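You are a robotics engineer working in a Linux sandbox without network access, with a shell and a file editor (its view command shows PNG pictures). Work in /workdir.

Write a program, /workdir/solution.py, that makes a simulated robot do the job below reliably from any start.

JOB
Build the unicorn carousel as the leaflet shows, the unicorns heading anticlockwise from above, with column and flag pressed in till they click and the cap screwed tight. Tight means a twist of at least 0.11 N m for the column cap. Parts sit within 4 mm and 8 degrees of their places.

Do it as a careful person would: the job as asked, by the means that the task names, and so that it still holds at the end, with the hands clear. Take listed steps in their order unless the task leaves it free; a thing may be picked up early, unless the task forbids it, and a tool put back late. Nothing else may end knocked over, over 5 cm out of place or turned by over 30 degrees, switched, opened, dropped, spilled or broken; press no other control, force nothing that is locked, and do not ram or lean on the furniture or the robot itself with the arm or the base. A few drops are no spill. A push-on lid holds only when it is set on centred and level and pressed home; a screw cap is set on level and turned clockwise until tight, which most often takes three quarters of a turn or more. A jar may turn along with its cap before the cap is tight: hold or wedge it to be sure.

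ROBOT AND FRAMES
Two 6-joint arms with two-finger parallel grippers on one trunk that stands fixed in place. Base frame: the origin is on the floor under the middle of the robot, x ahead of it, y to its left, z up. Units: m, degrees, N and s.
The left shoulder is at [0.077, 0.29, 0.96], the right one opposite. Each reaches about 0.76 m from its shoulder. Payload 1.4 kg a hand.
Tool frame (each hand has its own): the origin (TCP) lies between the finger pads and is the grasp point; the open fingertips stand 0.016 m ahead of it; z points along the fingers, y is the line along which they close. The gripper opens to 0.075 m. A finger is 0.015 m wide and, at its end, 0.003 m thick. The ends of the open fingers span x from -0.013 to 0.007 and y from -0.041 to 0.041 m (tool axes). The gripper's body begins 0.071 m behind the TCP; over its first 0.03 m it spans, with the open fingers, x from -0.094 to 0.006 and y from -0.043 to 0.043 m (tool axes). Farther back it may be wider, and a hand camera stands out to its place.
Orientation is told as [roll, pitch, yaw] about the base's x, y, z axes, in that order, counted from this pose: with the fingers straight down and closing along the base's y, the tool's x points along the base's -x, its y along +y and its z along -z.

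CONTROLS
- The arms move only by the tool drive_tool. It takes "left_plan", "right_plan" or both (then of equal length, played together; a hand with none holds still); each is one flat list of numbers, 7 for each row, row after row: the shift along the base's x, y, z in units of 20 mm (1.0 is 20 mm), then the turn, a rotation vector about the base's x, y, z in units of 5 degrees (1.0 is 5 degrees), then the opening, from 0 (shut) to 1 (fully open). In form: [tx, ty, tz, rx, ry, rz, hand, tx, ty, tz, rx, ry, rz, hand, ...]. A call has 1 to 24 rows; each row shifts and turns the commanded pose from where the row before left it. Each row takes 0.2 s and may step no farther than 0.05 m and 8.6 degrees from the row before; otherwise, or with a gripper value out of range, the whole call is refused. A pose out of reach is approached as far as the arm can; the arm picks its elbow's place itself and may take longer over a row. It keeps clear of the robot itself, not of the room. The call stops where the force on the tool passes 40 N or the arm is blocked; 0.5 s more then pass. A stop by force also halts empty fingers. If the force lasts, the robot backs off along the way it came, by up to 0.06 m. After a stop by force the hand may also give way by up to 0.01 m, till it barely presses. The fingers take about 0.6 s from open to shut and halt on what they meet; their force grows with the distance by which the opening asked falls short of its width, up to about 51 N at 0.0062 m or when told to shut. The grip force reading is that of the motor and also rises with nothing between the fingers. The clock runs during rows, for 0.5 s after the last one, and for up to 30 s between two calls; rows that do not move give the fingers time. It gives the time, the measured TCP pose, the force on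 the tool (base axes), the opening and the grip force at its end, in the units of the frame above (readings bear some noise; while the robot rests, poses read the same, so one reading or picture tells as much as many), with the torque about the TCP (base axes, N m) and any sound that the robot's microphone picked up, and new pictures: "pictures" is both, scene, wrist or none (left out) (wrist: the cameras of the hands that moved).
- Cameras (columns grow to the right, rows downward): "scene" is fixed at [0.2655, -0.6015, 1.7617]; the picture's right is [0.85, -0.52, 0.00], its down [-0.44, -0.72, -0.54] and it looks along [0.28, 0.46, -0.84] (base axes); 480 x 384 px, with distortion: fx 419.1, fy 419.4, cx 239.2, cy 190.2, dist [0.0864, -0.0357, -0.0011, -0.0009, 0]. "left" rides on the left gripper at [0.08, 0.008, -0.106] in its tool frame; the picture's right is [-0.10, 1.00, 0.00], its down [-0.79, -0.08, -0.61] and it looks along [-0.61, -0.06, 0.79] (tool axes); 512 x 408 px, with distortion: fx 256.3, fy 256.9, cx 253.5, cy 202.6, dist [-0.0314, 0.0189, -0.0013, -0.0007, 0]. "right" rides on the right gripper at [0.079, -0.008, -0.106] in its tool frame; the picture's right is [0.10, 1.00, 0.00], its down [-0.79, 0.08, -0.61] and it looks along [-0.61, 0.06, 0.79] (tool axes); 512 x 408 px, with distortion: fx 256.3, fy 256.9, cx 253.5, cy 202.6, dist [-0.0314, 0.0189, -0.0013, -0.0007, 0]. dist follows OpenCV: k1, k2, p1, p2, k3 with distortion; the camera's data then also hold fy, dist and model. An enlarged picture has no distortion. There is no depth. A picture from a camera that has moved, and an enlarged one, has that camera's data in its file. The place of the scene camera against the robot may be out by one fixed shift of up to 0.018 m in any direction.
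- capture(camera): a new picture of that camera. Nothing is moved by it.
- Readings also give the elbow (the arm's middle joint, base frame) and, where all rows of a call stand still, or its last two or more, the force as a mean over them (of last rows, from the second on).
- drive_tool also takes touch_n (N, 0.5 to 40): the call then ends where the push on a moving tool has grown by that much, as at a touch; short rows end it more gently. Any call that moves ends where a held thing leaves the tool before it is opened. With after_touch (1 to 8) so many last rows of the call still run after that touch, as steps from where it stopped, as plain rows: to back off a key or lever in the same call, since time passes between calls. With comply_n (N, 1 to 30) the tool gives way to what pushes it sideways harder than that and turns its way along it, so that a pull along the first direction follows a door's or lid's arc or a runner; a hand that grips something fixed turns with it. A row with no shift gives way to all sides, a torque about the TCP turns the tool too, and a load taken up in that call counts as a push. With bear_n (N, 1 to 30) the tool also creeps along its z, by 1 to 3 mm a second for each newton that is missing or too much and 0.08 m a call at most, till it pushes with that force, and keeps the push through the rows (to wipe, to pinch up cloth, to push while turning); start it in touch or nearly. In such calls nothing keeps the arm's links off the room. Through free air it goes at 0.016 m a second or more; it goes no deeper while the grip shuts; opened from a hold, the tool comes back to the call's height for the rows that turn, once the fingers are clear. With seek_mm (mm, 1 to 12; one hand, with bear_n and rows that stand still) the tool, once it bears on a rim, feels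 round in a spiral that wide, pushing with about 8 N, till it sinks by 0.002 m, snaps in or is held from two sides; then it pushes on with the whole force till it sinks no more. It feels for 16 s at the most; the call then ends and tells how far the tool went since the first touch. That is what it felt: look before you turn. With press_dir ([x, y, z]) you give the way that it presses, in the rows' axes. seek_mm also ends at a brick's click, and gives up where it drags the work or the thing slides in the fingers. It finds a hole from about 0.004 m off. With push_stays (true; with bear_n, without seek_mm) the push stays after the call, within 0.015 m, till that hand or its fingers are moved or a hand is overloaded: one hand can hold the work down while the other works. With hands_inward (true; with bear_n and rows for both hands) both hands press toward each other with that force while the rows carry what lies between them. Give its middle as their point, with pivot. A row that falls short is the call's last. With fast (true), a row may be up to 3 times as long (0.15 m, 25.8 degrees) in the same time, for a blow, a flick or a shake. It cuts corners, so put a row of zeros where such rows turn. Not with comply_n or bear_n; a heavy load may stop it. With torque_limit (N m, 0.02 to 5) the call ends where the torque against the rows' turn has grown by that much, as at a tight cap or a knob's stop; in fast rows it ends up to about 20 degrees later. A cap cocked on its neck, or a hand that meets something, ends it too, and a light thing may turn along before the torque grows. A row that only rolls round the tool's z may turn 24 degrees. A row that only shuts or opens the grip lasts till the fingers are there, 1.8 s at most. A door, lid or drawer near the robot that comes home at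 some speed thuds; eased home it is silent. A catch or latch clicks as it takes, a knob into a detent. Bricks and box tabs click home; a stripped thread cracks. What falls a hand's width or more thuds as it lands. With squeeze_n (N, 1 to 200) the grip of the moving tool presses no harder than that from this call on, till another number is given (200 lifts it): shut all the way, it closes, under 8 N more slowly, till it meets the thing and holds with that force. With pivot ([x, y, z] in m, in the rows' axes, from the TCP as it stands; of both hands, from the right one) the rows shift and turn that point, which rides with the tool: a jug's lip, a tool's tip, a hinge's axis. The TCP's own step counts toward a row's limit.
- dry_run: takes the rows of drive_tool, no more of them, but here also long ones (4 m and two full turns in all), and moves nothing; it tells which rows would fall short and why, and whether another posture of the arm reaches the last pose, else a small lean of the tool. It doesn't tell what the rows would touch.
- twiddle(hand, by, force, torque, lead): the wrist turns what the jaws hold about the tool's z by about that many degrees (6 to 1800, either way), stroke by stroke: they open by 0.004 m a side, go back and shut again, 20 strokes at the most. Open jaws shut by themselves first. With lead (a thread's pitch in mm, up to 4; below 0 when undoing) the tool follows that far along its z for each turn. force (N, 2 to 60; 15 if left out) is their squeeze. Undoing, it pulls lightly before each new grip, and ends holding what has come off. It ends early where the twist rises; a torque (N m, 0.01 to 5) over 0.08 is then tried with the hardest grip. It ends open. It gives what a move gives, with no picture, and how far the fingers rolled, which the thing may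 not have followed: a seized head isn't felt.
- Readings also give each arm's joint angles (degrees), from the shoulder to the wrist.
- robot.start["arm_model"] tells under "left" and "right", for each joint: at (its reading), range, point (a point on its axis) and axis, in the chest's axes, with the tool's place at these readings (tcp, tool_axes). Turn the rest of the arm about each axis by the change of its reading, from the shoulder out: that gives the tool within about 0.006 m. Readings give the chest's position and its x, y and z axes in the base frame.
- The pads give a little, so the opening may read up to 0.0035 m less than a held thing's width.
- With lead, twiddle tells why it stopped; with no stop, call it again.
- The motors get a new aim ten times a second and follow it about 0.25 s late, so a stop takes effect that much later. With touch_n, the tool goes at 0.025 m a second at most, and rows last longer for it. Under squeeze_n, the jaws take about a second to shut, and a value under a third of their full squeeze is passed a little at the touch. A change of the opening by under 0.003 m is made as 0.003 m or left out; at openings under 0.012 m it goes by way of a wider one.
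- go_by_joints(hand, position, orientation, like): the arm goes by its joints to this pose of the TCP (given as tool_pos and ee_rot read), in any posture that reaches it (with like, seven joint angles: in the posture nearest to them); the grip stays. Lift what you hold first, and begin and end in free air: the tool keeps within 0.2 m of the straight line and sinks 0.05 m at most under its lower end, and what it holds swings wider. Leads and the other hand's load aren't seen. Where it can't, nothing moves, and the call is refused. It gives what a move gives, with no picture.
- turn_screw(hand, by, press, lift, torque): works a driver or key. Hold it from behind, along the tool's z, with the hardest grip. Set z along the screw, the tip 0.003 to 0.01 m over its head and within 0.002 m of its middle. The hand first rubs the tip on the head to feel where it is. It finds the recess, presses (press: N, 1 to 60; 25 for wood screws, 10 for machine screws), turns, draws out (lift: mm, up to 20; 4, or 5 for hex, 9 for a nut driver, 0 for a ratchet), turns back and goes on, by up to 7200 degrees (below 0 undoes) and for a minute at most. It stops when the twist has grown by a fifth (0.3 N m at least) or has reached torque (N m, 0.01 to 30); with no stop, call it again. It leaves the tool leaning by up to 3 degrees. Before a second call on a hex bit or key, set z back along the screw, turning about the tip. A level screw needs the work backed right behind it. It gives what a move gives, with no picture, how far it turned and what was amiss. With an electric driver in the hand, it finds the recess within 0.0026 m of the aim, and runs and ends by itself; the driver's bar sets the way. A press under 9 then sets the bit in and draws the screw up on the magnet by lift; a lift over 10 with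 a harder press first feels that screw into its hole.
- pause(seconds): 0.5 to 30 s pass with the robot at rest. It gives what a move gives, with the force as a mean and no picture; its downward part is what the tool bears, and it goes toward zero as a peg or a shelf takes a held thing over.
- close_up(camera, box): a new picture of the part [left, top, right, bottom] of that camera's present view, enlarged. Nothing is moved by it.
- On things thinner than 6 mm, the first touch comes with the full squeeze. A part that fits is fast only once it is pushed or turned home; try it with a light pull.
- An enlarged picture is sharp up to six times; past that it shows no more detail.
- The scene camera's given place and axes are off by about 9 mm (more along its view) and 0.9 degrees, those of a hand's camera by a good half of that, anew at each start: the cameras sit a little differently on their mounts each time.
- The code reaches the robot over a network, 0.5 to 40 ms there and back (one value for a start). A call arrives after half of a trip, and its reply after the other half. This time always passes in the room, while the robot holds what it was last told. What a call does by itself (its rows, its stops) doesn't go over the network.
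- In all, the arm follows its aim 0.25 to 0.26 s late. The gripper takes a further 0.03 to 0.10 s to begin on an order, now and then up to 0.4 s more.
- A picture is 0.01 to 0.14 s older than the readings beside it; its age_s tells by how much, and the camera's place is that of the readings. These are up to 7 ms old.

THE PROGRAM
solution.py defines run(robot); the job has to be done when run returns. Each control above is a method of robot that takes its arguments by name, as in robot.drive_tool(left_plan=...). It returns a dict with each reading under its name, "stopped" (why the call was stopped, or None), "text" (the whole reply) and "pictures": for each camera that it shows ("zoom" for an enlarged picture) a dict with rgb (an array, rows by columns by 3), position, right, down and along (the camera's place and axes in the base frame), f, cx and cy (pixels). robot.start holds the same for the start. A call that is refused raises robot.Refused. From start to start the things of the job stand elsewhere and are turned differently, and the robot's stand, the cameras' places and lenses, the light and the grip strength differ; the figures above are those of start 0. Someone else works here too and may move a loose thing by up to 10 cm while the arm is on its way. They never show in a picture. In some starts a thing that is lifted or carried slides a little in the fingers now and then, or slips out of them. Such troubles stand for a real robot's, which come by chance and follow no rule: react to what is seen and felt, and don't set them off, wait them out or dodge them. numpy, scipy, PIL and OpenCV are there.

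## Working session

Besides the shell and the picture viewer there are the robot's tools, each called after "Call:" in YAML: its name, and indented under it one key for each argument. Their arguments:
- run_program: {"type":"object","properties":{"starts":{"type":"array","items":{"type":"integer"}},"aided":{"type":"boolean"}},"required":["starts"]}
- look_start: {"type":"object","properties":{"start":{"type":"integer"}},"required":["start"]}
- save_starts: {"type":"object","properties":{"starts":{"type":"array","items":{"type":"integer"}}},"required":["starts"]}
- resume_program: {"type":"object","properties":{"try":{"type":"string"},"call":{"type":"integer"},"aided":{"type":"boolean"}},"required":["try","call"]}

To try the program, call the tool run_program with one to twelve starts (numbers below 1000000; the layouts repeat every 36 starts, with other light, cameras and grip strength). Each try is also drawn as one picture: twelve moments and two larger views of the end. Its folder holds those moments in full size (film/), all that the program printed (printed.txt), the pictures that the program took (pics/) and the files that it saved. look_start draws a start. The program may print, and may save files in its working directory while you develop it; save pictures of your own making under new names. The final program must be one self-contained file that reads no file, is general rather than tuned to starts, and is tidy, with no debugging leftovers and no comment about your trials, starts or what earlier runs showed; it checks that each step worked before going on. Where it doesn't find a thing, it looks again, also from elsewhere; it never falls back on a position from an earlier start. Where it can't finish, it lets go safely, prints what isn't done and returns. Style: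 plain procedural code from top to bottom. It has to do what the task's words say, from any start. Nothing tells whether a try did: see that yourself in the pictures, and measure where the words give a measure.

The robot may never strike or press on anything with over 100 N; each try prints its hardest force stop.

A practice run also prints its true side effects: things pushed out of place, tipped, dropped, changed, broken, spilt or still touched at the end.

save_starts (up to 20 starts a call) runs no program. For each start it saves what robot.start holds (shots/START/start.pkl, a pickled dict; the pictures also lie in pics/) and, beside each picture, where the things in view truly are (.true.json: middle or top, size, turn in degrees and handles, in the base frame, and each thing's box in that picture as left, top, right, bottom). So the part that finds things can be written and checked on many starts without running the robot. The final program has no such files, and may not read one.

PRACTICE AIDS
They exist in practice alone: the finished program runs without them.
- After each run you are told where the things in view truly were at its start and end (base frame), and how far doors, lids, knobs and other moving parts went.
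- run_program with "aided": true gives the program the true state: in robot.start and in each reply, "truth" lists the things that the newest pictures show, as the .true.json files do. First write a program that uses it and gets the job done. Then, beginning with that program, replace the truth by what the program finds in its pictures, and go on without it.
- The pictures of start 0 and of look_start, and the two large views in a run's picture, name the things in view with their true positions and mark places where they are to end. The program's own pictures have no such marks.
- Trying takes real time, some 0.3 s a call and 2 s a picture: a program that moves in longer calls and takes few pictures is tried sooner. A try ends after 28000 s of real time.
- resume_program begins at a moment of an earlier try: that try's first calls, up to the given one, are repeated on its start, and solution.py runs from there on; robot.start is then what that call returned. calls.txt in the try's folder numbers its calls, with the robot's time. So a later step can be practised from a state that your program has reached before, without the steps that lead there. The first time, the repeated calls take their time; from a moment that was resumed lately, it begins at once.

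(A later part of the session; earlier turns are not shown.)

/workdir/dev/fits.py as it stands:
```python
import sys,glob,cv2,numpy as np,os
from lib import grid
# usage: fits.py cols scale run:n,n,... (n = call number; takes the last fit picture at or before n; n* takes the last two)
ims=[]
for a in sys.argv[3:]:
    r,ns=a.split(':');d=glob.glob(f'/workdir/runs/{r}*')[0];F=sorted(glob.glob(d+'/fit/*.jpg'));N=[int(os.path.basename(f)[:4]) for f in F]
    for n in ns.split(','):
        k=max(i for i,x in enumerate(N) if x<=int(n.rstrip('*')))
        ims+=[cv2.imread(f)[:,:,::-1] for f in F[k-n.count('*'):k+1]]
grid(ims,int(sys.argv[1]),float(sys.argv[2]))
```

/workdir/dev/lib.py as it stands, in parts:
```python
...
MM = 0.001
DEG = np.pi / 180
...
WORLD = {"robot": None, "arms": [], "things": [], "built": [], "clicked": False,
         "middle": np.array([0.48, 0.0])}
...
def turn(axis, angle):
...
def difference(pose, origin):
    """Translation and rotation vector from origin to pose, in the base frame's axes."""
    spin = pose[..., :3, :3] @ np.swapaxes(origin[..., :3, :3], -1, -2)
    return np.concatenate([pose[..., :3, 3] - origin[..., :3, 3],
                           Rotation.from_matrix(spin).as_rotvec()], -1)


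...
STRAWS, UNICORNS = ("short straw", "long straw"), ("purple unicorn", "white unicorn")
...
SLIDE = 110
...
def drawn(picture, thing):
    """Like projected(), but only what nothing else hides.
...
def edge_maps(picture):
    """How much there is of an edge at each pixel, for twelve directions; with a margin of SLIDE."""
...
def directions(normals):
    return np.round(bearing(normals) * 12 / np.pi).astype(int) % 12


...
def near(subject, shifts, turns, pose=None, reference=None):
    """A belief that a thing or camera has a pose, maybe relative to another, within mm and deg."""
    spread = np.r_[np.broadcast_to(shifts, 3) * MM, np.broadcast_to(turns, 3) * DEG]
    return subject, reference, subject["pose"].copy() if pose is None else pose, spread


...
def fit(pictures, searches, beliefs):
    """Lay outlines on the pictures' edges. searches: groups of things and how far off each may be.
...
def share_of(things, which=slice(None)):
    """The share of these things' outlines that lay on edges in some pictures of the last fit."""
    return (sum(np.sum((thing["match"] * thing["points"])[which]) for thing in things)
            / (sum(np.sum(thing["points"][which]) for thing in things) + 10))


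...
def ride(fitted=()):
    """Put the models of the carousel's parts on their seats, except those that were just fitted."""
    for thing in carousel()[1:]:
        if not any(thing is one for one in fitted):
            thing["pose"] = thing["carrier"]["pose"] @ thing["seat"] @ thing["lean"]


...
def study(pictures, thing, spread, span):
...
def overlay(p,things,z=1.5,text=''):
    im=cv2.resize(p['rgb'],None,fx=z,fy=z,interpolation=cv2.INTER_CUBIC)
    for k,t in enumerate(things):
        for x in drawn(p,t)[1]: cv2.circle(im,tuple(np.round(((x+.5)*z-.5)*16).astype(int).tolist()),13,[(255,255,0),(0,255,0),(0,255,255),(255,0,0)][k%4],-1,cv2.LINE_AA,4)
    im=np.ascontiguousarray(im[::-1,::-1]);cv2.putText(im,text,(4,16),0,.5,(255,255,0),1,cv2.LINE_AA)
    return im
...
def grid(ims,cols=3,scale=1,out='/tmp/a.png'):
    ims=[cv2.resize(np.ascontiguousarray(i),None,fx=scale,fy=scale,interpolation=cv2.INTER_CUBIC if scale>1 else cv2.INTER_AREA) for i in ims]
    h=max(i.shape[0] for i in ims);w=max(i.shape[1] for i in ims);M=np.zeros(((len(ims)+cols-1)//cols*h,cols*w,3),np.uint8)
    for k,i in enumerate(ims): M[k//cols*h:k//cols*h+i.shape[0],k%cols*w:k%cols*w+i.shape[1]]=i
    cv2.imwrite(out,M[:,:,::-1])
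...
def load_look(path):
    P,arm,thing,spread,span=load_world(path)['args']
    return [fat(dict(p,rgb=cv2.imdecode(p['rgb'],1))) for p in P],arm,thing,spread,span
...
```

View /tmp/a.png

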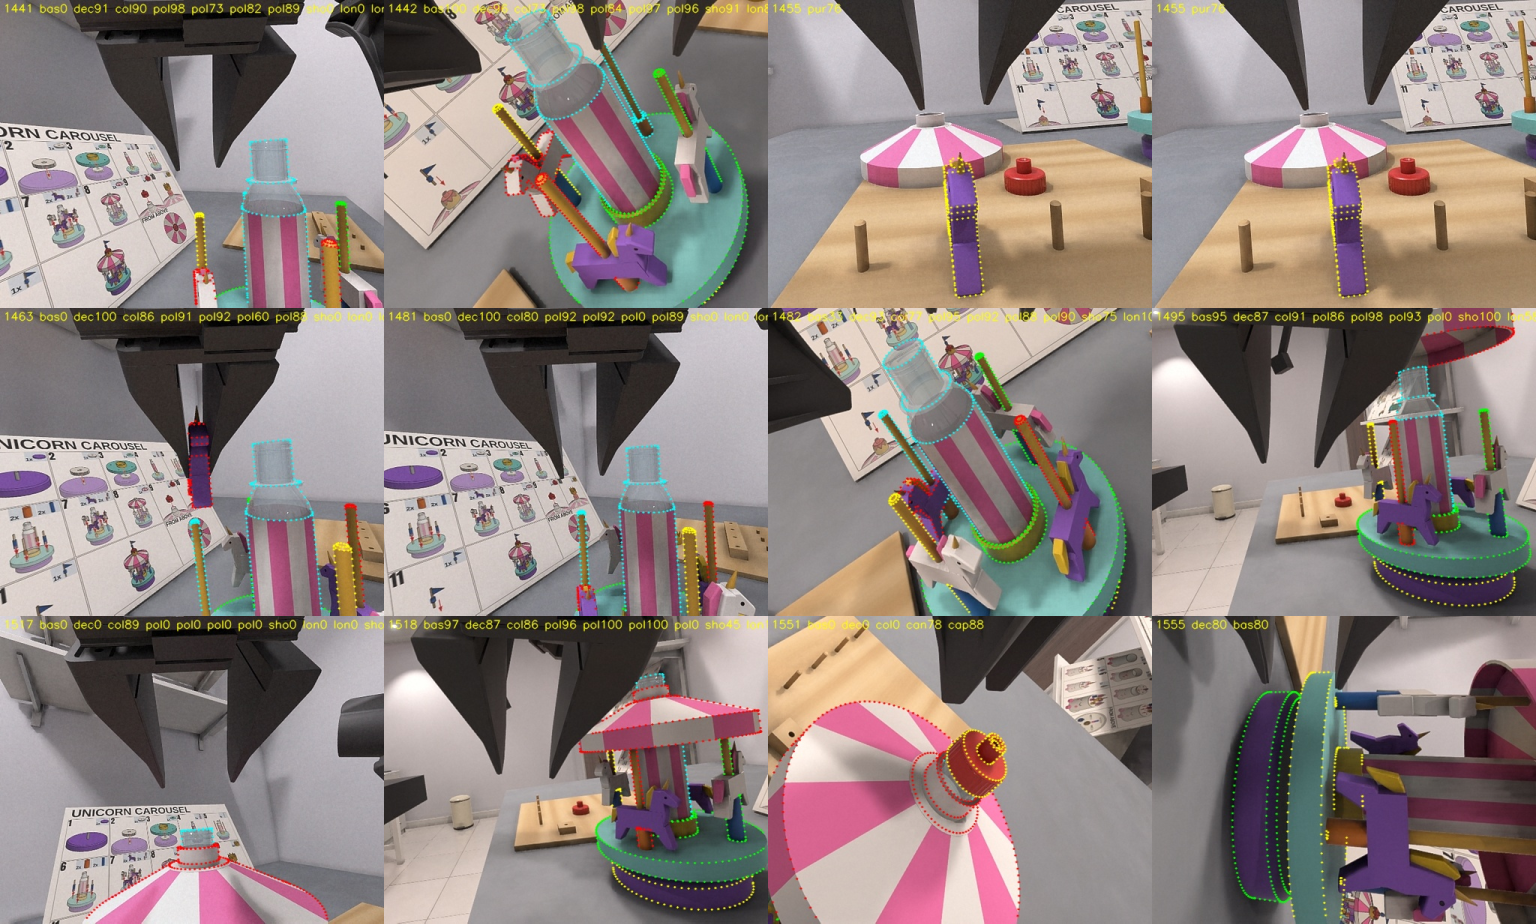

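```bash
cd /workdir; cat > dev/u1.py <<'E'
from lib import *
import glob,sys
run=sys.argv[1];lo,hi=int(sys.argv[2]),int(sys.argv[3])
for f in sorted(glob.glob(f'/workdir/runs/{run}/looks/*.pkl')):
    n=int(f[-8:-4])
    if not lo<=n<=hi: continue
    P,arm,thing,spread,span=load_look(f)
    if len(P)==2:
        try: study(P,thing,spread,span)
        except Trouble: print(n,'trouble');continue
    out=[]
    for u in [t for t in WORLD['built'] if t['kind'] in UNICORNS]:
        home=u['pose'];S=[];ys=np.arange(-60,61,4)
        for y in ys:
            u['pose']=home@turn(Z,y*DEG);s=0;c=0
            for p in P:
                _,spots,normals=drawn(p,u);x,yy=(np.round(spots).astype(int)+SLIDE).T
                s+=edge_maps(p)[directions(normals),yy,x].sum();c+=len(spots)
            S.append(s/(c+20))
        u['pose']=home@turn(Z,ys[np.argmax(S)]*DEG)
        fit(P,[([u],1.5*MM)],[near(u,.7,(2,2,5))])
        out.append(f"{u['kind'][:3]} {ys[np.argmax(S)]:4d} fit {difference(u['pose'],home)[5]/DEG:5.1f} sh {share_of([u]):.2f} n{u['points'].sum():3d} |");u['pose']=home
    print(n,*out)
E
./py u1.py 065_start7 1400 1700 | awk 'NR%2==1' | cut -c1-200
```

```text
1418 pur    0 fit   0.8 sh 0.69 n137 | whi   -4 fit  -5.3 sh 0.75 n204 |
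1429 pur    0 fit   0.7 sh 0.66 n150 | whi   -4 fit  -5.1 sh 0.81 n226 |
1435 pur    0 fit   0.8 sh 0.65 n177 | whi   -4 fit  -5.2 sh 0.76 n240 |
1464 pur    0 fit   0.5 sh 0.73 n198 | whi   -8 fit  -6.0 sh 0.77 n193 | whi    0 fit   0.4 sh 0.73 n122 |
1471 pur    0 fit   0.9 sh 0.73 n213 | whi   -4 fit  -5.9 sh 0.78 n198 | whi    0 fit   1.5 sh 0.69 n223 |
1478 pur    0 fit   0.9 sh 0.72 n196 | whi   -8 fit  -5.7 sh 0.80 n199 | whi    0 fit   1.2 sh 0.66 n299 |
1500 pur    0 fit   0.3 sh 0.75 n112 | whi   -4 fit  -4.3 sh 0.75 n101 | whi    0 fit   0.8 sh 0.70 n 81 | pur    0 fit   1.5 sh 0.47 n 37 |
1510 pur    0 fit   0.5 sh 0.70 n112 | whi   -4 fit  -4.3 sh 0.75 n100 | whi    0 fit   0.7 sh 0.70 n 81 | pur    0 fit   1.4 sh 0.41 n 36 |
1533 pur   32 fit  32.0 sh 0.00 n  0 | whi  -60 fit -60.0 sh 0.00 n  0 | whi  -60 fit -60.0 sh 0.00 n  0 | pur  -60 fit -60.0 sh 0.00 n  0 |
1541 pur   32 fit  32.0 sh 0.00 n  0 | whi  -60 fit -60.0 sh 0.00 n  0 | whi  -60 fit -60.0 sh 0.00 n  0 | pur  -60 fit -60.0 sh 0.00 n  0 |
1547 pur   36 fit  37.2 sh 0.27 n  5 | whi  -60 fit -60.0 sh 0.00 n  0 | whi  -60 fit -60.0 sh 0.00 n  0 | pur  -60 fit -60.0 sh 0.00 n  0 |
1566 pur  -60 fit -60.0 sh 0.00 n  0 | whi  -60 fit -60.0 sh 0.00 n  0 | whi  -60 fit -60.0 sh 0.00 n  0 | pur  -60 fit -60.0 sh 0.00 n  0 |
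1624 pur  -12 fit -10.5 sh 0.45 n278 | whi  -48 fit -48.8 sh 0.52 n 56 | whi   -4 fit   0.7 sh 0.68 n126 | pur   48 fit  44.6 sh 0.40 n 30 |
1646 pur    0 fit  -2.1 sh 0.65 n265 | whi  -32 fit -31.0 sh 0.57 n 60 | whi    0 fit  -0.5 sh 0.70 n137 | pur   -4 fit  -5.8 sh 0.74 n 59 |
1662 pur  -16 fit -14.5 sh 0.55 n258 | whi   -8 fit  -7.9 sh 0.61 n 39 | whi   -4 fit  -1.0 sh 0.71 n123 | pur   -4 fit  -6.3 sh 0.67 n 65 |
1683 pur  -12 fit -13.5 sh 0.54 n285 | whi  -16 fit -16.1 sh 0.36 n 35 | whi   -4 fit  -0.5 sh 0.75 n124 | pur   -4 fit  -6.2 sh 0.61 n 65 |
1699 pur  -16 fit -14.4 sh 0.58 n275 | whi   56 fit  56.7 sh 0.45 n 32 | whi   -4 fit  -0.8 sh 0.66 n123 | pur  -44 fit -43.2 sh 0.46 n 40 |
```

```bash
cd /workdir; cat > dev/u2.py <<'E'
from lib import *
import glob,sys
ims=[]
for n in (1555,1624,1646,1699):
    P,arm,thing,spread,span=load_look(f'/workdir/runs/065_start7/looks/{n:04d}.pkl')
    ims.append(np.ascontiguousarray(np.rot90(P[0]['rgb'],-1)))
grid(ims,4,1)
E
./py u2.py; ./py u1.py 065_start7 1510 1560 | cut -c1-200
```

```text
1510 pur    0 fit   0.5 sh 0.70 n112 | whi   -4 fit  -4.3 sh 0.75 n100 | whi    0 fit   0.7 sh 0.70 n 81 | pur    0 fit   1.4 sh 0.41 n 36 |
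1514 pur    0 fit   0.5 sh 0.68 n112 | whi   -4 fit  -4.2 sh 0.75 n100 | whi    0 fit   0.9 sh 0.76 n 81 | pur    0 fit   1.1 sh 0.46 n 36 |
1533 pur   32 fit  32.0 sh 0.00 n  0 | whi  -60 fit -60.0 sh 0.00 n  0 | whi  -60 fit -60.0 sh 0.00 n  0 | pur  -60 fit -60.0 sh 0.00 n  0 |
1537 pur   -4 fit  -4.0 sh 0.00 n  0 | whi  -60 fit -60.0 sh 0.00 n  0 | whi  -60 fit -60.0 sh 0.00 n  0 | pur  -60 fit -60.0 sh 0.00 n  0 |
1541 pur   32 fit  32.0 sh 0.00 n  0 | whi  -60 fit -60.0 sh 0.00 n  0 | whi  -60 fit -60.0 sh 0.00 n  0 | pur  -60 fit -60.0 sh 0.00 n  0 |
1544 pur   36 fit  36.0 sh 0.00 n  0 | whi  -60 fit -60.0 sh 0.00 n  0 | whi  -60 fit -60.0 sh 0.00 n  0 | pur  -60 fit -60.0 sh 0.00 n  0 |
1547 pur   36 fit  37.2 sh 0.27 n  5 | whi  -60 fit -60.0 sh 0.00 n  0 | whi  -60 fit -60.0 sh 0.00 n  0 | pur  -60 fit -60.0 sh 0.00 n  0 |
1555 pur  -16 fit -18.4 sh 0.30 n249 | whi    4 fit   3.2 sh 0.42 n 70 | whi   12 fit  11.2 sh 0.30 n135 | pur   44 fit  44.0 sh 0.30 n 40 |
```

View /tmp/a.png

```text
The path /tmp/a.png does not exist. Please provide a valid path.
```

```bash
cd /workdir; cat py; ./py u2.py; ls -la /tmp/a.png
```

```text
#!/bin/bash
rm -f /tmp/a.png; cd /workdir/dev; PYTHONPATH=/workdir/dev:$PYTHONPATH exec python3 "$@"
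-rw-r--r-- 1 agent agent 1073528 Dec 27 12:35 /tmp/a.png
```

View /tmp/a.png

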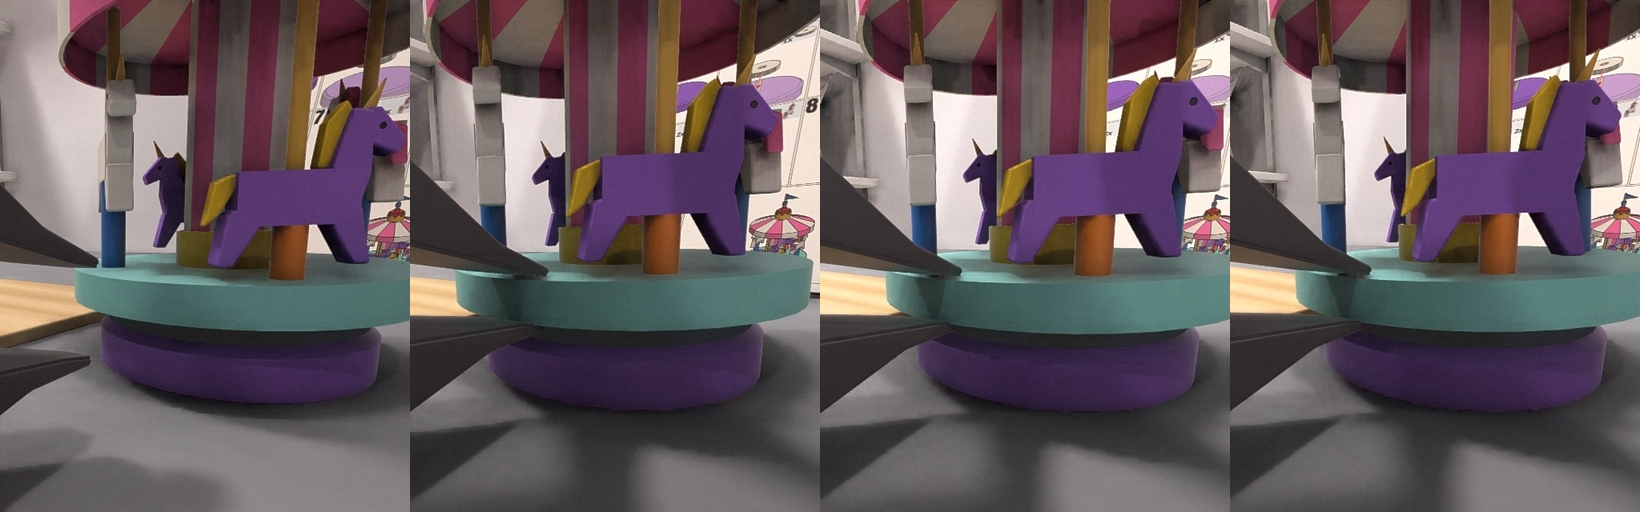

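```bash
cd /workdir; ./py crop.py 4 2.2 065_start7:1514:300,60,512,330 065_start7:1518:300,60,512,330 2>&1 | tail -n 3; cat dev/crop.py
```

```text
import sys,glob,cv2,numpy as np
from lib import grid
# crop.py cols scale run:n:x0,y0,x1,y1 (in the upright fit picture)
ims=[]
for a in sys.argv[3:]:
    r,n,b=a.split(':');d=glob.glob(f'/workdir/runs/{r}*')[0];im=cv2.imread(f'{d}/fit/{int(n):04d}.jpg')[:,:,::-1];x0,y0,x1,y1=map(int,b.split(','))
    ims.append(im[y0:y1,x0:x1])
grid(ims,int(sys.argv[1]),float(sys.argv[2]))
```

View /tmp/a.png

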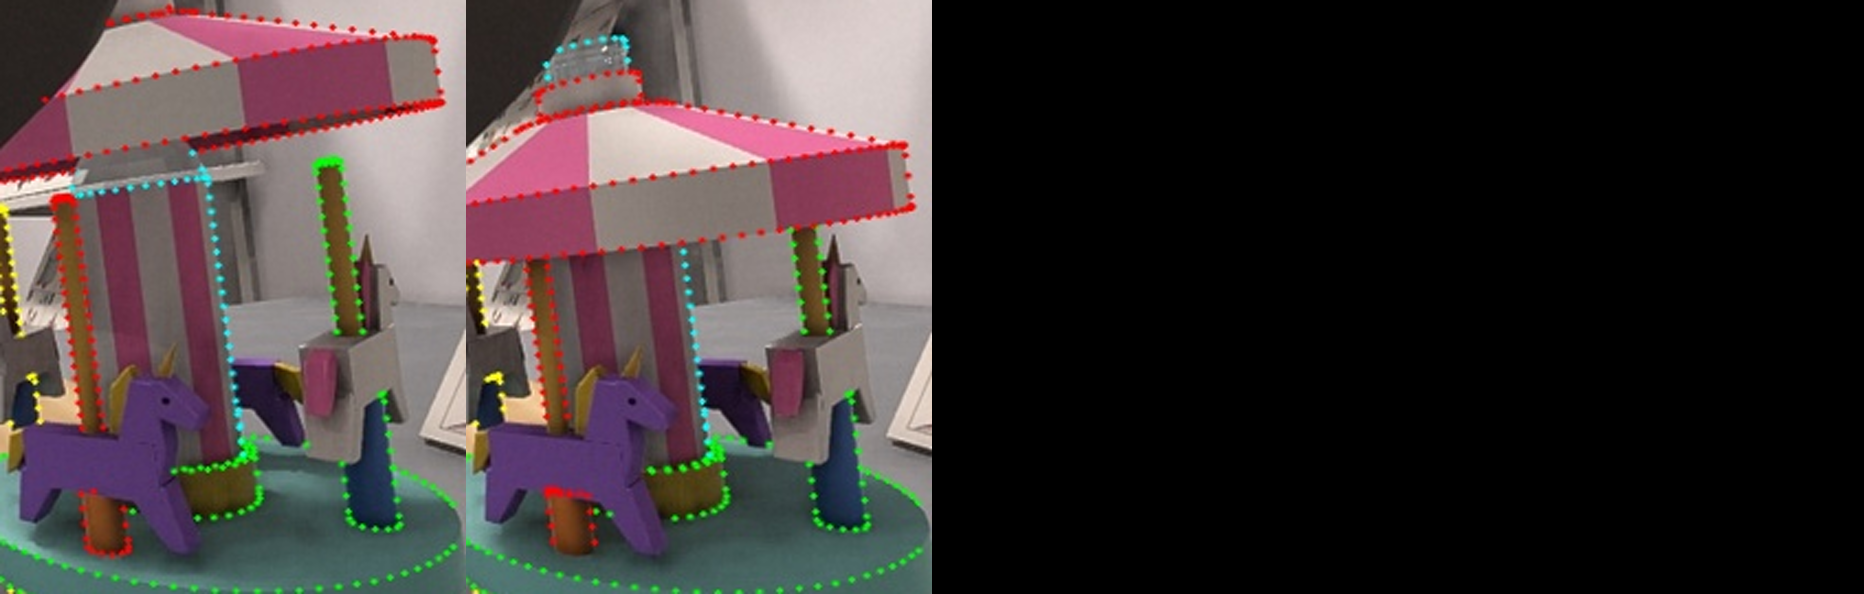

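```bash
cd /workdir; ./lg 065_start7 "settled|saved|axle|poles|aim |gap|look|plunge|engage|spin found|lower" 170 1728 1746; ./py fits.py 4 0.75 '065_start7:1738,1748*,1822*,1834*,1905'
```

```text
[1728|3240] twists 3:39 6:105 7:134 8:129 9:162 10:167 31.2
[1733|3248] PUT crown real 3021
[1733|3248] plan crown right 6.2
[1738|3262] take crown right share 0.78 colours 0.96 [ 1.3 -0.2 -0. ][-0.02 -0.04  0.23]
[1743|3271]   width 39.8 7.7 [-1.7 -0.5 -1.5][-0.23  0.9   0.64]
[1746|3281] watch seen 0.75 1.00 across 1.00 [-162.9  232.9  121.6]
[1746|3281] right [36.25 49.65 40.54 43.06 -1.84 -0.86]
```

View /tmp/a.png

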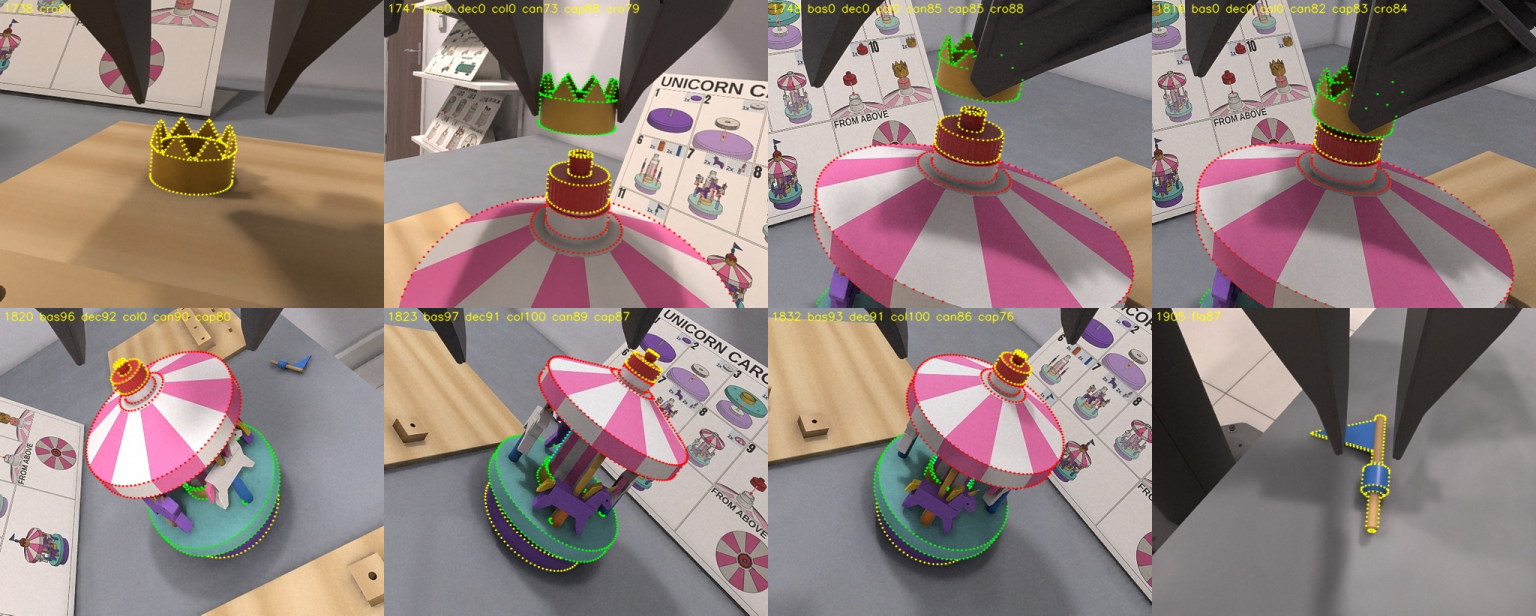

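```bash
cd /workdir; cat > dev/u2.py <<'E'
from lib import *
import glob,sys
ims=[]
P,arm,thing,spread,span=load_look(f'/workdir/runs/065_start7/looks/1555.pkl')
for n in (1555,1624,1646,1699):
    P,arm,thing,spread,span=load_look(f'/workdir/runs/065_start7/looks/{n:04d}.pkl')
    try: sight_=None;b=[near(thing,3,.7)];fit(P,[([thing],8*MM)],b);ride([thing])
    except Exception as e: print(e)
    us=[t for t in WORLD['built'] if t['kind'] in UNICORNS]
    im=overlay(P[0],us[1:2],3)[::-1,::-1]
    ims.append(np.ascontiguousarray(np.rot90(im,-1))[100:800,850:])
grid(ims,4,1)
E
./py u2.py
```

```text
(no output)
```

View /tmp/a.png

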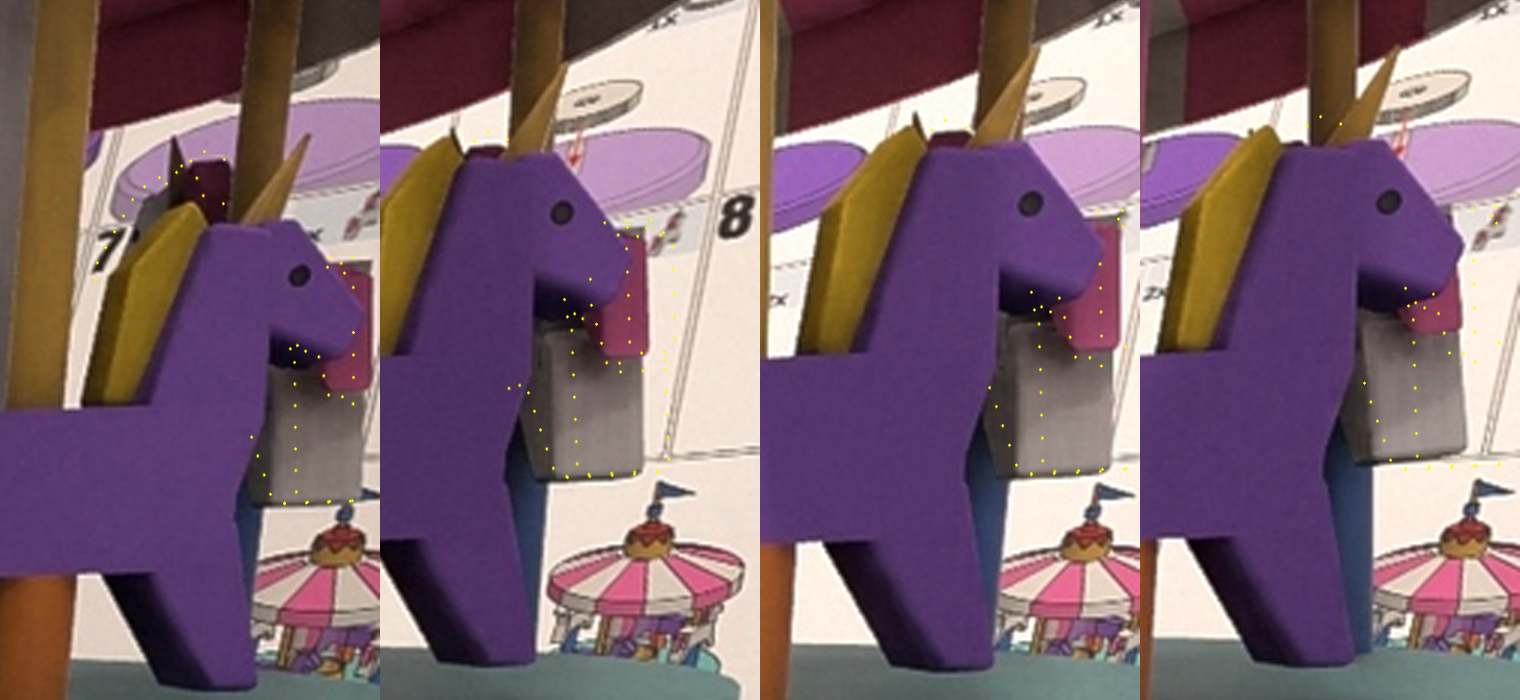

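```bash
cd /workdir; ls runs/065_start7 | grep -v pkl; cat runs/065_start7/printed.txt | head; grep -l "twists" runs/*/log.txt | tr '\n' ' '
```

```text
calls.txt
film
film.png
fit
log.txt
looks
pics
printed.txt
solution.py
The carousel is built.
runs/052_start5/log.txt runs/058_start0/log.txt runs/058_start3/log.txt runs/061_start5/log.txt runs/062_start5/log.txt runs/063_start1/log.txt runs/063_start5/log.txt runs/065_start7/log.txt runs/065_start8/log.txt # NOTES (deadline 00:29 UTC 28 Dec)
```

```bash
cd /workdir; for r in 064_start6 064_start7 064_start8 064_start9 065_start7 065_start8 065_start4 065_start10; do echo $r $(stat -c %y runs/$r/fit/$(ls runs/$r/fit | head -1) | cut -c12-19) $(stat -c %y runs/$r/log.txt | cut -c12-19); done; nproc; free -m
```

```text
064_start6 10:49:14 11:13:25
064_start7 10:49:14 10:56:27
064_start8 10:49:15 10:54:59
064_start9 10:49:13 11:22:09
065_start7 11:30:51 12:26:51
065_start8 11:30:52 12:17:49
065_start4 11:30:50 11:51:30
065_start10 11:30:52 11:35:20
2
               total        used        free      shared  buff/cache   available
Mem:            3984         363        3342          13         529        3621
Swap:              0           0           0
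```

```bash
cd /workdir; ./lg 065_start8 "settled|saved|axle|poles|aim |gap|look|spin found" 170 487 1035 | head -130
```

```text
[487|945] ON share 0.92 colours 0.96 of 0.96 [ 0.2 -0.2  0.6][-0.16  0.06 -0.11]
[487|945] choose pole 0.4 0.0
[487|945] PUT pole real 467
[487|945] plan pole right 0.4
[491|955] take pole right share 0.90 colours 0.92 [4.6 2.4 1.2][2.19 1.35 0.  ]
[493|960]   width 4.8 19.3 [-0.2 -0.8 -0.9][-0.08  0.19 -0.21]
[496|972] watch seen 1.00 1.00 across 1.00 [-40.4 229.1 141.3]
[496|972] right [ 47.28  47.83  88.11 -10.42  37.61  24.62]
[507|985] plunge -1.9 [ 0.    0.47  0.   -0.02 -0.   -0.19] [-1.6  -3.    2.3  -0.04  0.06  0.01]
[509|985] engage [-6.11  4.73 -0.07] aimed [0.4 0.4] landed [-3.5  6.9]
[537|1022] plunge 1.3 [0.   0.26 0.   0.1  0.   0.  ] [-2.1  -1.6   2.3   0.    0.11  0.06]
[538|1024] plunge 0.8 [ 0.    0.06  0.   -0.    0.03  0.  ] [-5.   -5.    3.4  -0.02  0.01  0.1 ]
[540|1024] engage [ 2.74 -0.26  1.34] aimed [ 1.9 -2.3] landed [ 2.3 -1.4]
[569|1068] plunge -0.5 [ 0.    0.25  0.    0.29 -0.    0.  ] [-2.7  -3.    2.9  -0.06  0.01  0.03]
[571|1068] engage [-0.91 -1.97 -0.28] aimed [-0.6 -0. ] landed [-1.7 -1.3]
[572|1071] plunge -0.7 [ 0.    0.05 -0.02  0.06 -0.    0.  ] [-3.6  -5.4   2.8   0.    0.01  0.03]
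[574|1071] engage [-0.78 -2.24 -0.46] aimed [-0.6 -0. ] landed [-1.7 -1.6]
[608|1121] plunge -2.2 [ 0.    0.25 -0.03 -0.03 -0.    0.1 ] [-2.2  -2.7   1.5  -0.06  0.01 -0.01]
[610|1121] engage [0.78 1.38 1.46] aimed [ 2.5 -1.5] landed [1.4 0.8]
[611|1123] plunge 1.0 [ 0.    0.05  0.   -0.01 -0.    0.01] [-2.   -3.    2.9  -0.08  0.07  0.02]
[613|1123] engage [0.62 1.75 1.03] aimed [ 2.5 -1.5] landed [1.4 1.2]
[631|1147] plunge 0.0 [ 0.    0.1   0.01 -0.01  0.05  0.  ] [-0.4  -1.5   3.2  -0.02  0.1   0.03]
[633|1147] engage [ 1.5  -0.49  0.82] aimed [ 0.5 -1.2] landed [ 1.  -1.2]
[634|1150] plunge 0.0 [ 0.    0.11  0.05 -0.26  0.    0.  ] [-2.   -2.5   2.6  -0.1   0.11  0.03]
[636|1150] engage [ 1.29 -0.62  0.86] aimed [ 0.5 -1.2] landed [ 0.8 -1.2]
[664|1190] plunge 0.2 [ 0.    0.33  0.    0.01 -0.    0.  ] [-3.6  -3.8   2.9   0.05 -0.01  0.  ]
[666|1190] engage [ 0.13 -1.13  0.53] aimed [-0.9 -1.1] landed [-0.5 -1. ]
[667|1193] plunge 0.3 [ 0.    0.04 -0.01 -0.   -0.    0.  ] [-2.9  -3.4   3.4  -0.01  0.04  0.05]
[669|1193] engage [ 0.38 -1.38  0.48] aimed [-0.9 -1.1] landed [-0.4 -1.4]
[672|1195] MISHAP the pole does not go on
[683|1230] watch seen 1.00 1.00 across 1.00 [-27.  259.8 163. ]
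[683|1230] right [47.61 48.59 84.79 -4.2  39.57 29.32]
[689|1235] plunge -3.2 [ 0.03  0.52  0.07 -0.02  0.02 -0.08] [ 0.3  -0.6   2.1  -0.02  0.07 -0.01]
[691|1235] engage [ 0.34 -0.32 -2.74] aimed [0.1 0.2] landed [ 0.1 -0.4]
[692|1237] lower 0.8 4.6 [1.9 1.8 4.6][ 0.63 -0.63  0.07] [-0.4  -0.2   4.3  -0.08  0.09  0.04]
[694|1237] seat 0.8 [0.25 0.74 8.22]
[695|1240] lower 1.2 8.7 [3.1 4.3 8.4][ 1.04 -1.19 -0.01] [-3.8  -4.3   3.5   0.04  0.04 -0.04]
[697|1240] seat 1.2 [-2.08  1.5   8.39]
[697|1240] MISHAP the pole does not go home
[698|1242] EVENT right ["right hand out of reach, approached as far as the arm can: row 1 (row 1: the arm can't take that pose from this posture; short by 0.0 m and 4.0 d
[698|1243] MISHAP the right arm fell short
[706|1260] ON share 0.18 colours 0.05 of 0.07 [-0.   0.1  0.1][0.4  0.58 0.  ]
[706|1260] ON share 0.15 colours 0.05 of 0.07 [ 0.2 -0.3 10.8][-1.11 -0.31 -0.  ]
[706|1260] ON share 0.15 colours 0.06 of 0.07 [ 0.2 -0.3 10.8][-0.93 -0.2  -0.  ]
[711|1276] recognise pole share 0.82 colours 0.88 [494.2  92.8 741.3] lean 89.8 moved 111.1
[711|1276] choose pole 6.1 0.0
[711|1276] shove left 2.9 [  7.3 -11.4   0.9] [-39.   56.3   0. ] [ 0.41 -0.03 -0.91] [0. 9. 0. 0. 0.] [-25.56  44.05 102.18  12.5   -7.97 -93.67]
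[725|1320] recognise pole share 0.62 colours -0.01 [473.3 149.  744.2] lean 89.7 moved 26.8
[736|1344] recognise pole share 0.32 colours 0.10 [516.5 456.1 751.6] lean 86.1 moved 110.0
[743|1363] recognise pole share 0.22 colours 0.05 [496.1 486.6 759.5] lean 79.7 moved 96.4
[748|1374] recognise pole share 0.23 colours 0.16 [538.6 516.2 748. ] lean 83.7 moved 146.2
[790|1476] recognise pole share 0.34 colours 0.12 [500.8 464.7 759.5] lean 89.6 moved 54.4
[795|1488] recognise pole share 0.24 colours 0.25 [503.2 549.4 744.7] lean 74.1 moved 61.5
[801|1505] recognise pole share 0.20 colours 0.04 [496.5 464.8 754.8] lean 90.1 moved 62.4
[801|1505] MISHAP the pole is not to be found
[810|1525] recognise pole share 0.30 colours 0.11 [500.2 449.2 755. ] lean 96.5 moved 177.0
[824|1559] recognise pole share 0.22 colours -0.42 [527.4 462.8 750.4] lean 88.2 moved 9.1
[829|1571] recognise pole share 0.29 colours 0.27 [455.3 546.7 742.1] lean 87.9 moved 102.3
[834|1585] recognise pole share 0.14 colours -0.61 [531.6 466.5 747.7] lean 93.9 moved 9.5
[876|1682] recognise pole share 0.19 colours -0.02 [505.6 525.3 750.6] lean 97.6 moved 61.0
[882|1700] recognise pole share 0.28 colours -1.00 [270.5 -71.9 722.6] lean 100.1 moved 22.2
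[887|1713] recognise pole share 0.51 colours 0.04 [296.1  99.2 754.8] lean 94.2 moved 139.5
[887|1713] MISHAP the pole is not to be found
[900|1749] recognise pole share 0.16 colours -0.77 [273.  -34.4 735.9] lean 92.4 moved 11.3
[915|1792] recognise pole share 0.84 colours 0.46 [482.7 148.6 741.6] lean 90.0 moved 24.4
[915|1792] choose pole 6.1 0.0
[915|1792] shove left 2.7 [ 61.  -13.    3.4] [-58.9  13.5   0. ] [ 0.68  0.15 -0.71] [0. 0. 0. 6. 6.] [-25.92  45.84 104.01  -6.07 -24.53 -34.4 ]
[927|1831] recognise pole share 0.82 colours 0.76 [478.2 155.4 742.1] lean 89.9 moved 31.7
[927|1831] shove left 2.0 [ 43.8 -16.4   1.7] [-54.   24.3   0. ] [ 0.4   0.02 -0.92] [0. 0. 6. 9. 3.] [-18.76  46.31  95.23  18.    -7.97 -64.41]
[941|1869] recognise pole share 0.84 colours 0.70 [465.6 172.2 743.7] lean 90.5 moved 21.6
[941|1869] shove left 2.1 [79.7 -0.9  0.1] [-64.4  -1.1   0. ] [ 0.25 -0.12 -0.96] [0. 0. 0. 6. 9.] [-20.27  50.45  87.62  27.37   2.44  87.2 ]
[955|1907] recognise pole share 0.75 colours 0.36 [464.9 177.5 741.6] lean 90.1 moved 162.3
[955|1907] shove left 2.0 [25.7 27.7  1.9] [-47.4 -46.8   0. ] [ 0.36  0.25 -0.9 ] [0. 0. 9. 6. 0.] [-17.38  42.29 101.18  21.23 -19.73 -52.49]
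[966|1937] recognise pole share 0.57 colours 0.61 [464.2 161.3 741.9] lean 90.3 moved 31.1
[966|1937] shove left 2.0 [57.1 -8.6  3. ] [-57.7   9.6   0. ] [ 0.64  0.26 -0.72] [0. 0. 0. 6. 9.] [-26.13  42.83 108.61  -2.6  -29.79 -51.16]
[979|1973] recognise pole share 0.73 colours 0.25 [456.6 168.  745. ] lean 89.9 moved 26.7
[979|1973] MISHAP the pole cannot be taken
[987|1993] recognise pole share 0.79 colours 0.82 [454.6 166.4 738.7] lean 90.0 moved 5.0
[987|1993] choose pole 6.1 0.0
[987|1993] shove left 2.3 [ 6.9 22.1  2.1] [-16.7 -36.4   0. ] [ 0.44 -0.06 -0.9 ] [0. 0. 6. 9. 3.] [-20.87  35.64 115.33   5.06  -5.09  16.07]
[1001|2035] recognise pole share 0.59 colours 0.87 [451.5 152.6 740.5] lean 89.2 moved 11.3
[1001|2035] plan pole left 3.0
[1004|2043] take pole left share 0.91 colours 0.39 [ 0.7 -2.3  0.1][-0.04  0.02  0.93]
[1007|2049]   width 5.1 18.5 [ 0.1  0.  -0. ][ 0.09 -0.21 -0.97]
[1011|2063] watch seen 1.00 1.00 across 0.99 [-203.2 -118.8  144.5]
[1011|2063] left [-12.61  39.82 117.27 -50.14  51.43  11.72]
[1019|2072] plunge -1.2 [ 0.    0.53  0.05 -0.1  -0.    0.  ] [-1.1   1.8   4.6  -0.01  0.04  0.  ]
[1021|2072] engage [-0.37 -0.22 -0.75] aimed [0.1 0.7] landed [0.1 0.4]
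[1022|2074] plunge -5.2 [ 0.    0.59  0.   -0.2  -0.    0.  ] [-1.8   0.8   2.    0.    0.   -0.01]
[1024|2074] engage [ 0.75 -0.26 -5.31] aimed [0.1 0.7] landed [-0.7 -0.4]
[1025|2077] lower 0.8 -0.4 [ 0.  -0.2 -0.4][-0.05 -0.23 -0.  ] [-0.9   0.5   4.5  -0.03  0.09  0.01]
[1027|2077] seat 0.8 [0.47 0.08 0.17]
[1031|2081] ON share 0.88 colours 0.96 of 0.96 [-0.5  0.4  0.1][0.64 0.18 0.04]
[1031|2081] choose pole 2.4 -17.0
[1031|2081] PUT pole real 1091
```

```bash
cd /workdir; grep -h "can't take" runs/06*/log.txt | cut -c1-420; ./lg 065_start8 "saved|axle|poles|gap" 150 496 541; ./py fits.py 4 0.75 '065_start8:498*,509*,697*,711,915'
```

```text
[978|1944] EVENT left ["left hand out of reach, approached as far as the arm can: row 1 (row 1: the arm can't take that pose from this posture; short by 0.0 m and 3.0 degrees)"]
[698|1242] EVENT right ["right hand out of reach, approached as far as the arm can: row 1 (row 1: the arm can't take that pose from this posture; short by 0.0 m and 4.0 degrees)"]
[496|972] watch seen 1.00 1.00 across 1.00 [-40.4 229.1 141.3]
[496|972] right [ 47.28  47.83  88.11 -10.42  37.61  24.62]
[498|972] look pole [1.   0.54] [37 41] [ 0.3  1.  -0.8][-0.03 -0.77 -0.01]
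[498|972] aim 0 [12.2 -9.4 -3.8][-0.98 -0.33 -0.01]
[500|978]   settled [ 0.2 -0.2  1.1][-0.11  0.22  0.37]
[502|978] look pole [1.   0.59] [38 51] [ 0.5  0.  -0.1][-0.1   0.06 -0.  ]
[502|978] aim 1 [-9.3  6.4 -4.8][0.61 0.53 0.01]
[504|982]   settled [-0.1 -0.5 -0.9][ 0.4   0.17 -0.43]
[506|982] look pole [0.97 0.64] [39 45] [ 0.8  0.1 -0.1][ 0.05 -0.98  0.01]
[506|982] aim 2 [-0.1 -0.6 -0.3][0.29 1.31 0.01]
[507|985] plunge -1.9 [ 0.    0.47  0.   -0.02 -0.   -0.19] [-1.6  -3.    2.3  -0.04  0.06  0.01]
[509|985] look pole [0.97 0.7 ] [35 43] [-0.6 -0.1  0.1][ 0.08 -0.26  0.01]
[509|985] engage [-6.11  4.73 -0.07] aimed [0.4 0.4] landed [-3.5  6.9]
[512|987] look pole [0.97 0.68] [33 38] [0.8 0.2 0. ][ 0.13 -0.13  0.  ]
[512|987] aim 0 [ 0.6 -1.4  1.6][0.51 1.4  0.01]
[517|998]   settled [ 0.2 -0.3 -0.1][0.03 1.2  1.43]
[519|998] look pole [0.97 0.79] [39 39] [-1.2 -0.2  0.1][-0.1   0.12 -0.  ]
[519|998] aim 1 [ 7.3 -3.3 -1.6][ 0.    1.15 -0.  ]
[521|1003]   settled [ 0.5 -0.4 -0.3][-0.55  0.41  1.35]
[523|1003] look pole [1.   0.85] [41 33] [-3.6 -0.4  1. ][ 0.1  -0.67 -0.  ]
[523|1003] aim 2 [-1.6  2.8 -1.4][-0.47  0.67 -0.01]
[524|1006]   settled [-0.5  0.4 -0.8][-0.3   0.28 -1.21]
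[526|1006] look pole [0.98 0.84] [41 32] [-1.5 -0.2  0.5][-0.03  0.32  0.  ]
[526|1006] aim 3 [-0.2  1.3 -0.5][-0.63 -0.16 -0.01]
[530|1015]   settled [-0.2  0.3 -0.6][-0.95 -0.21 -0.01]
[532|1015] look pole [1.   0.64] [41 33] [-0.9 -0.1  0.2][ 0.03 -0.17 -0.  ]
[532|1015] aim 4 [ 7.3 -3.3 -2.1][-0.81  0.42 -0.01]
[534|1019]   settled [-0.5 -0.3 -1.2][0.1  0.22 0.53]
[536|1019] look pole [1.   0.57] [42 35] [ 0.8  0.3 -0. ][-0.02  0.49 -0.  ]
[536|1019] aim 5 [-2.4 -0.6 -1.7][ 0.65 -0.77  0.01]
[537|1022] plunge 1.3 [0.   0.26 0.   0.1  0.   0.  ] [-2.1  -1.6   2.3   0.    0.11  0.06]
[538|1024] plunge 0.8 [ 0.    0.06  0.   -0.    0.03  0.  ] [-5.   -5.    3.4  -0.02  0.01  0.1 ]
[540|1024] look pole [1.   0.42] [41 38] [ 1.   0.2 -0.2][-0.05  0.16 -0.  ]
[540|1024] engage [ 2.74 -0.26  1.34] aimed [ 1.9 -2.3] landed [ 2.3 -1.4]
```

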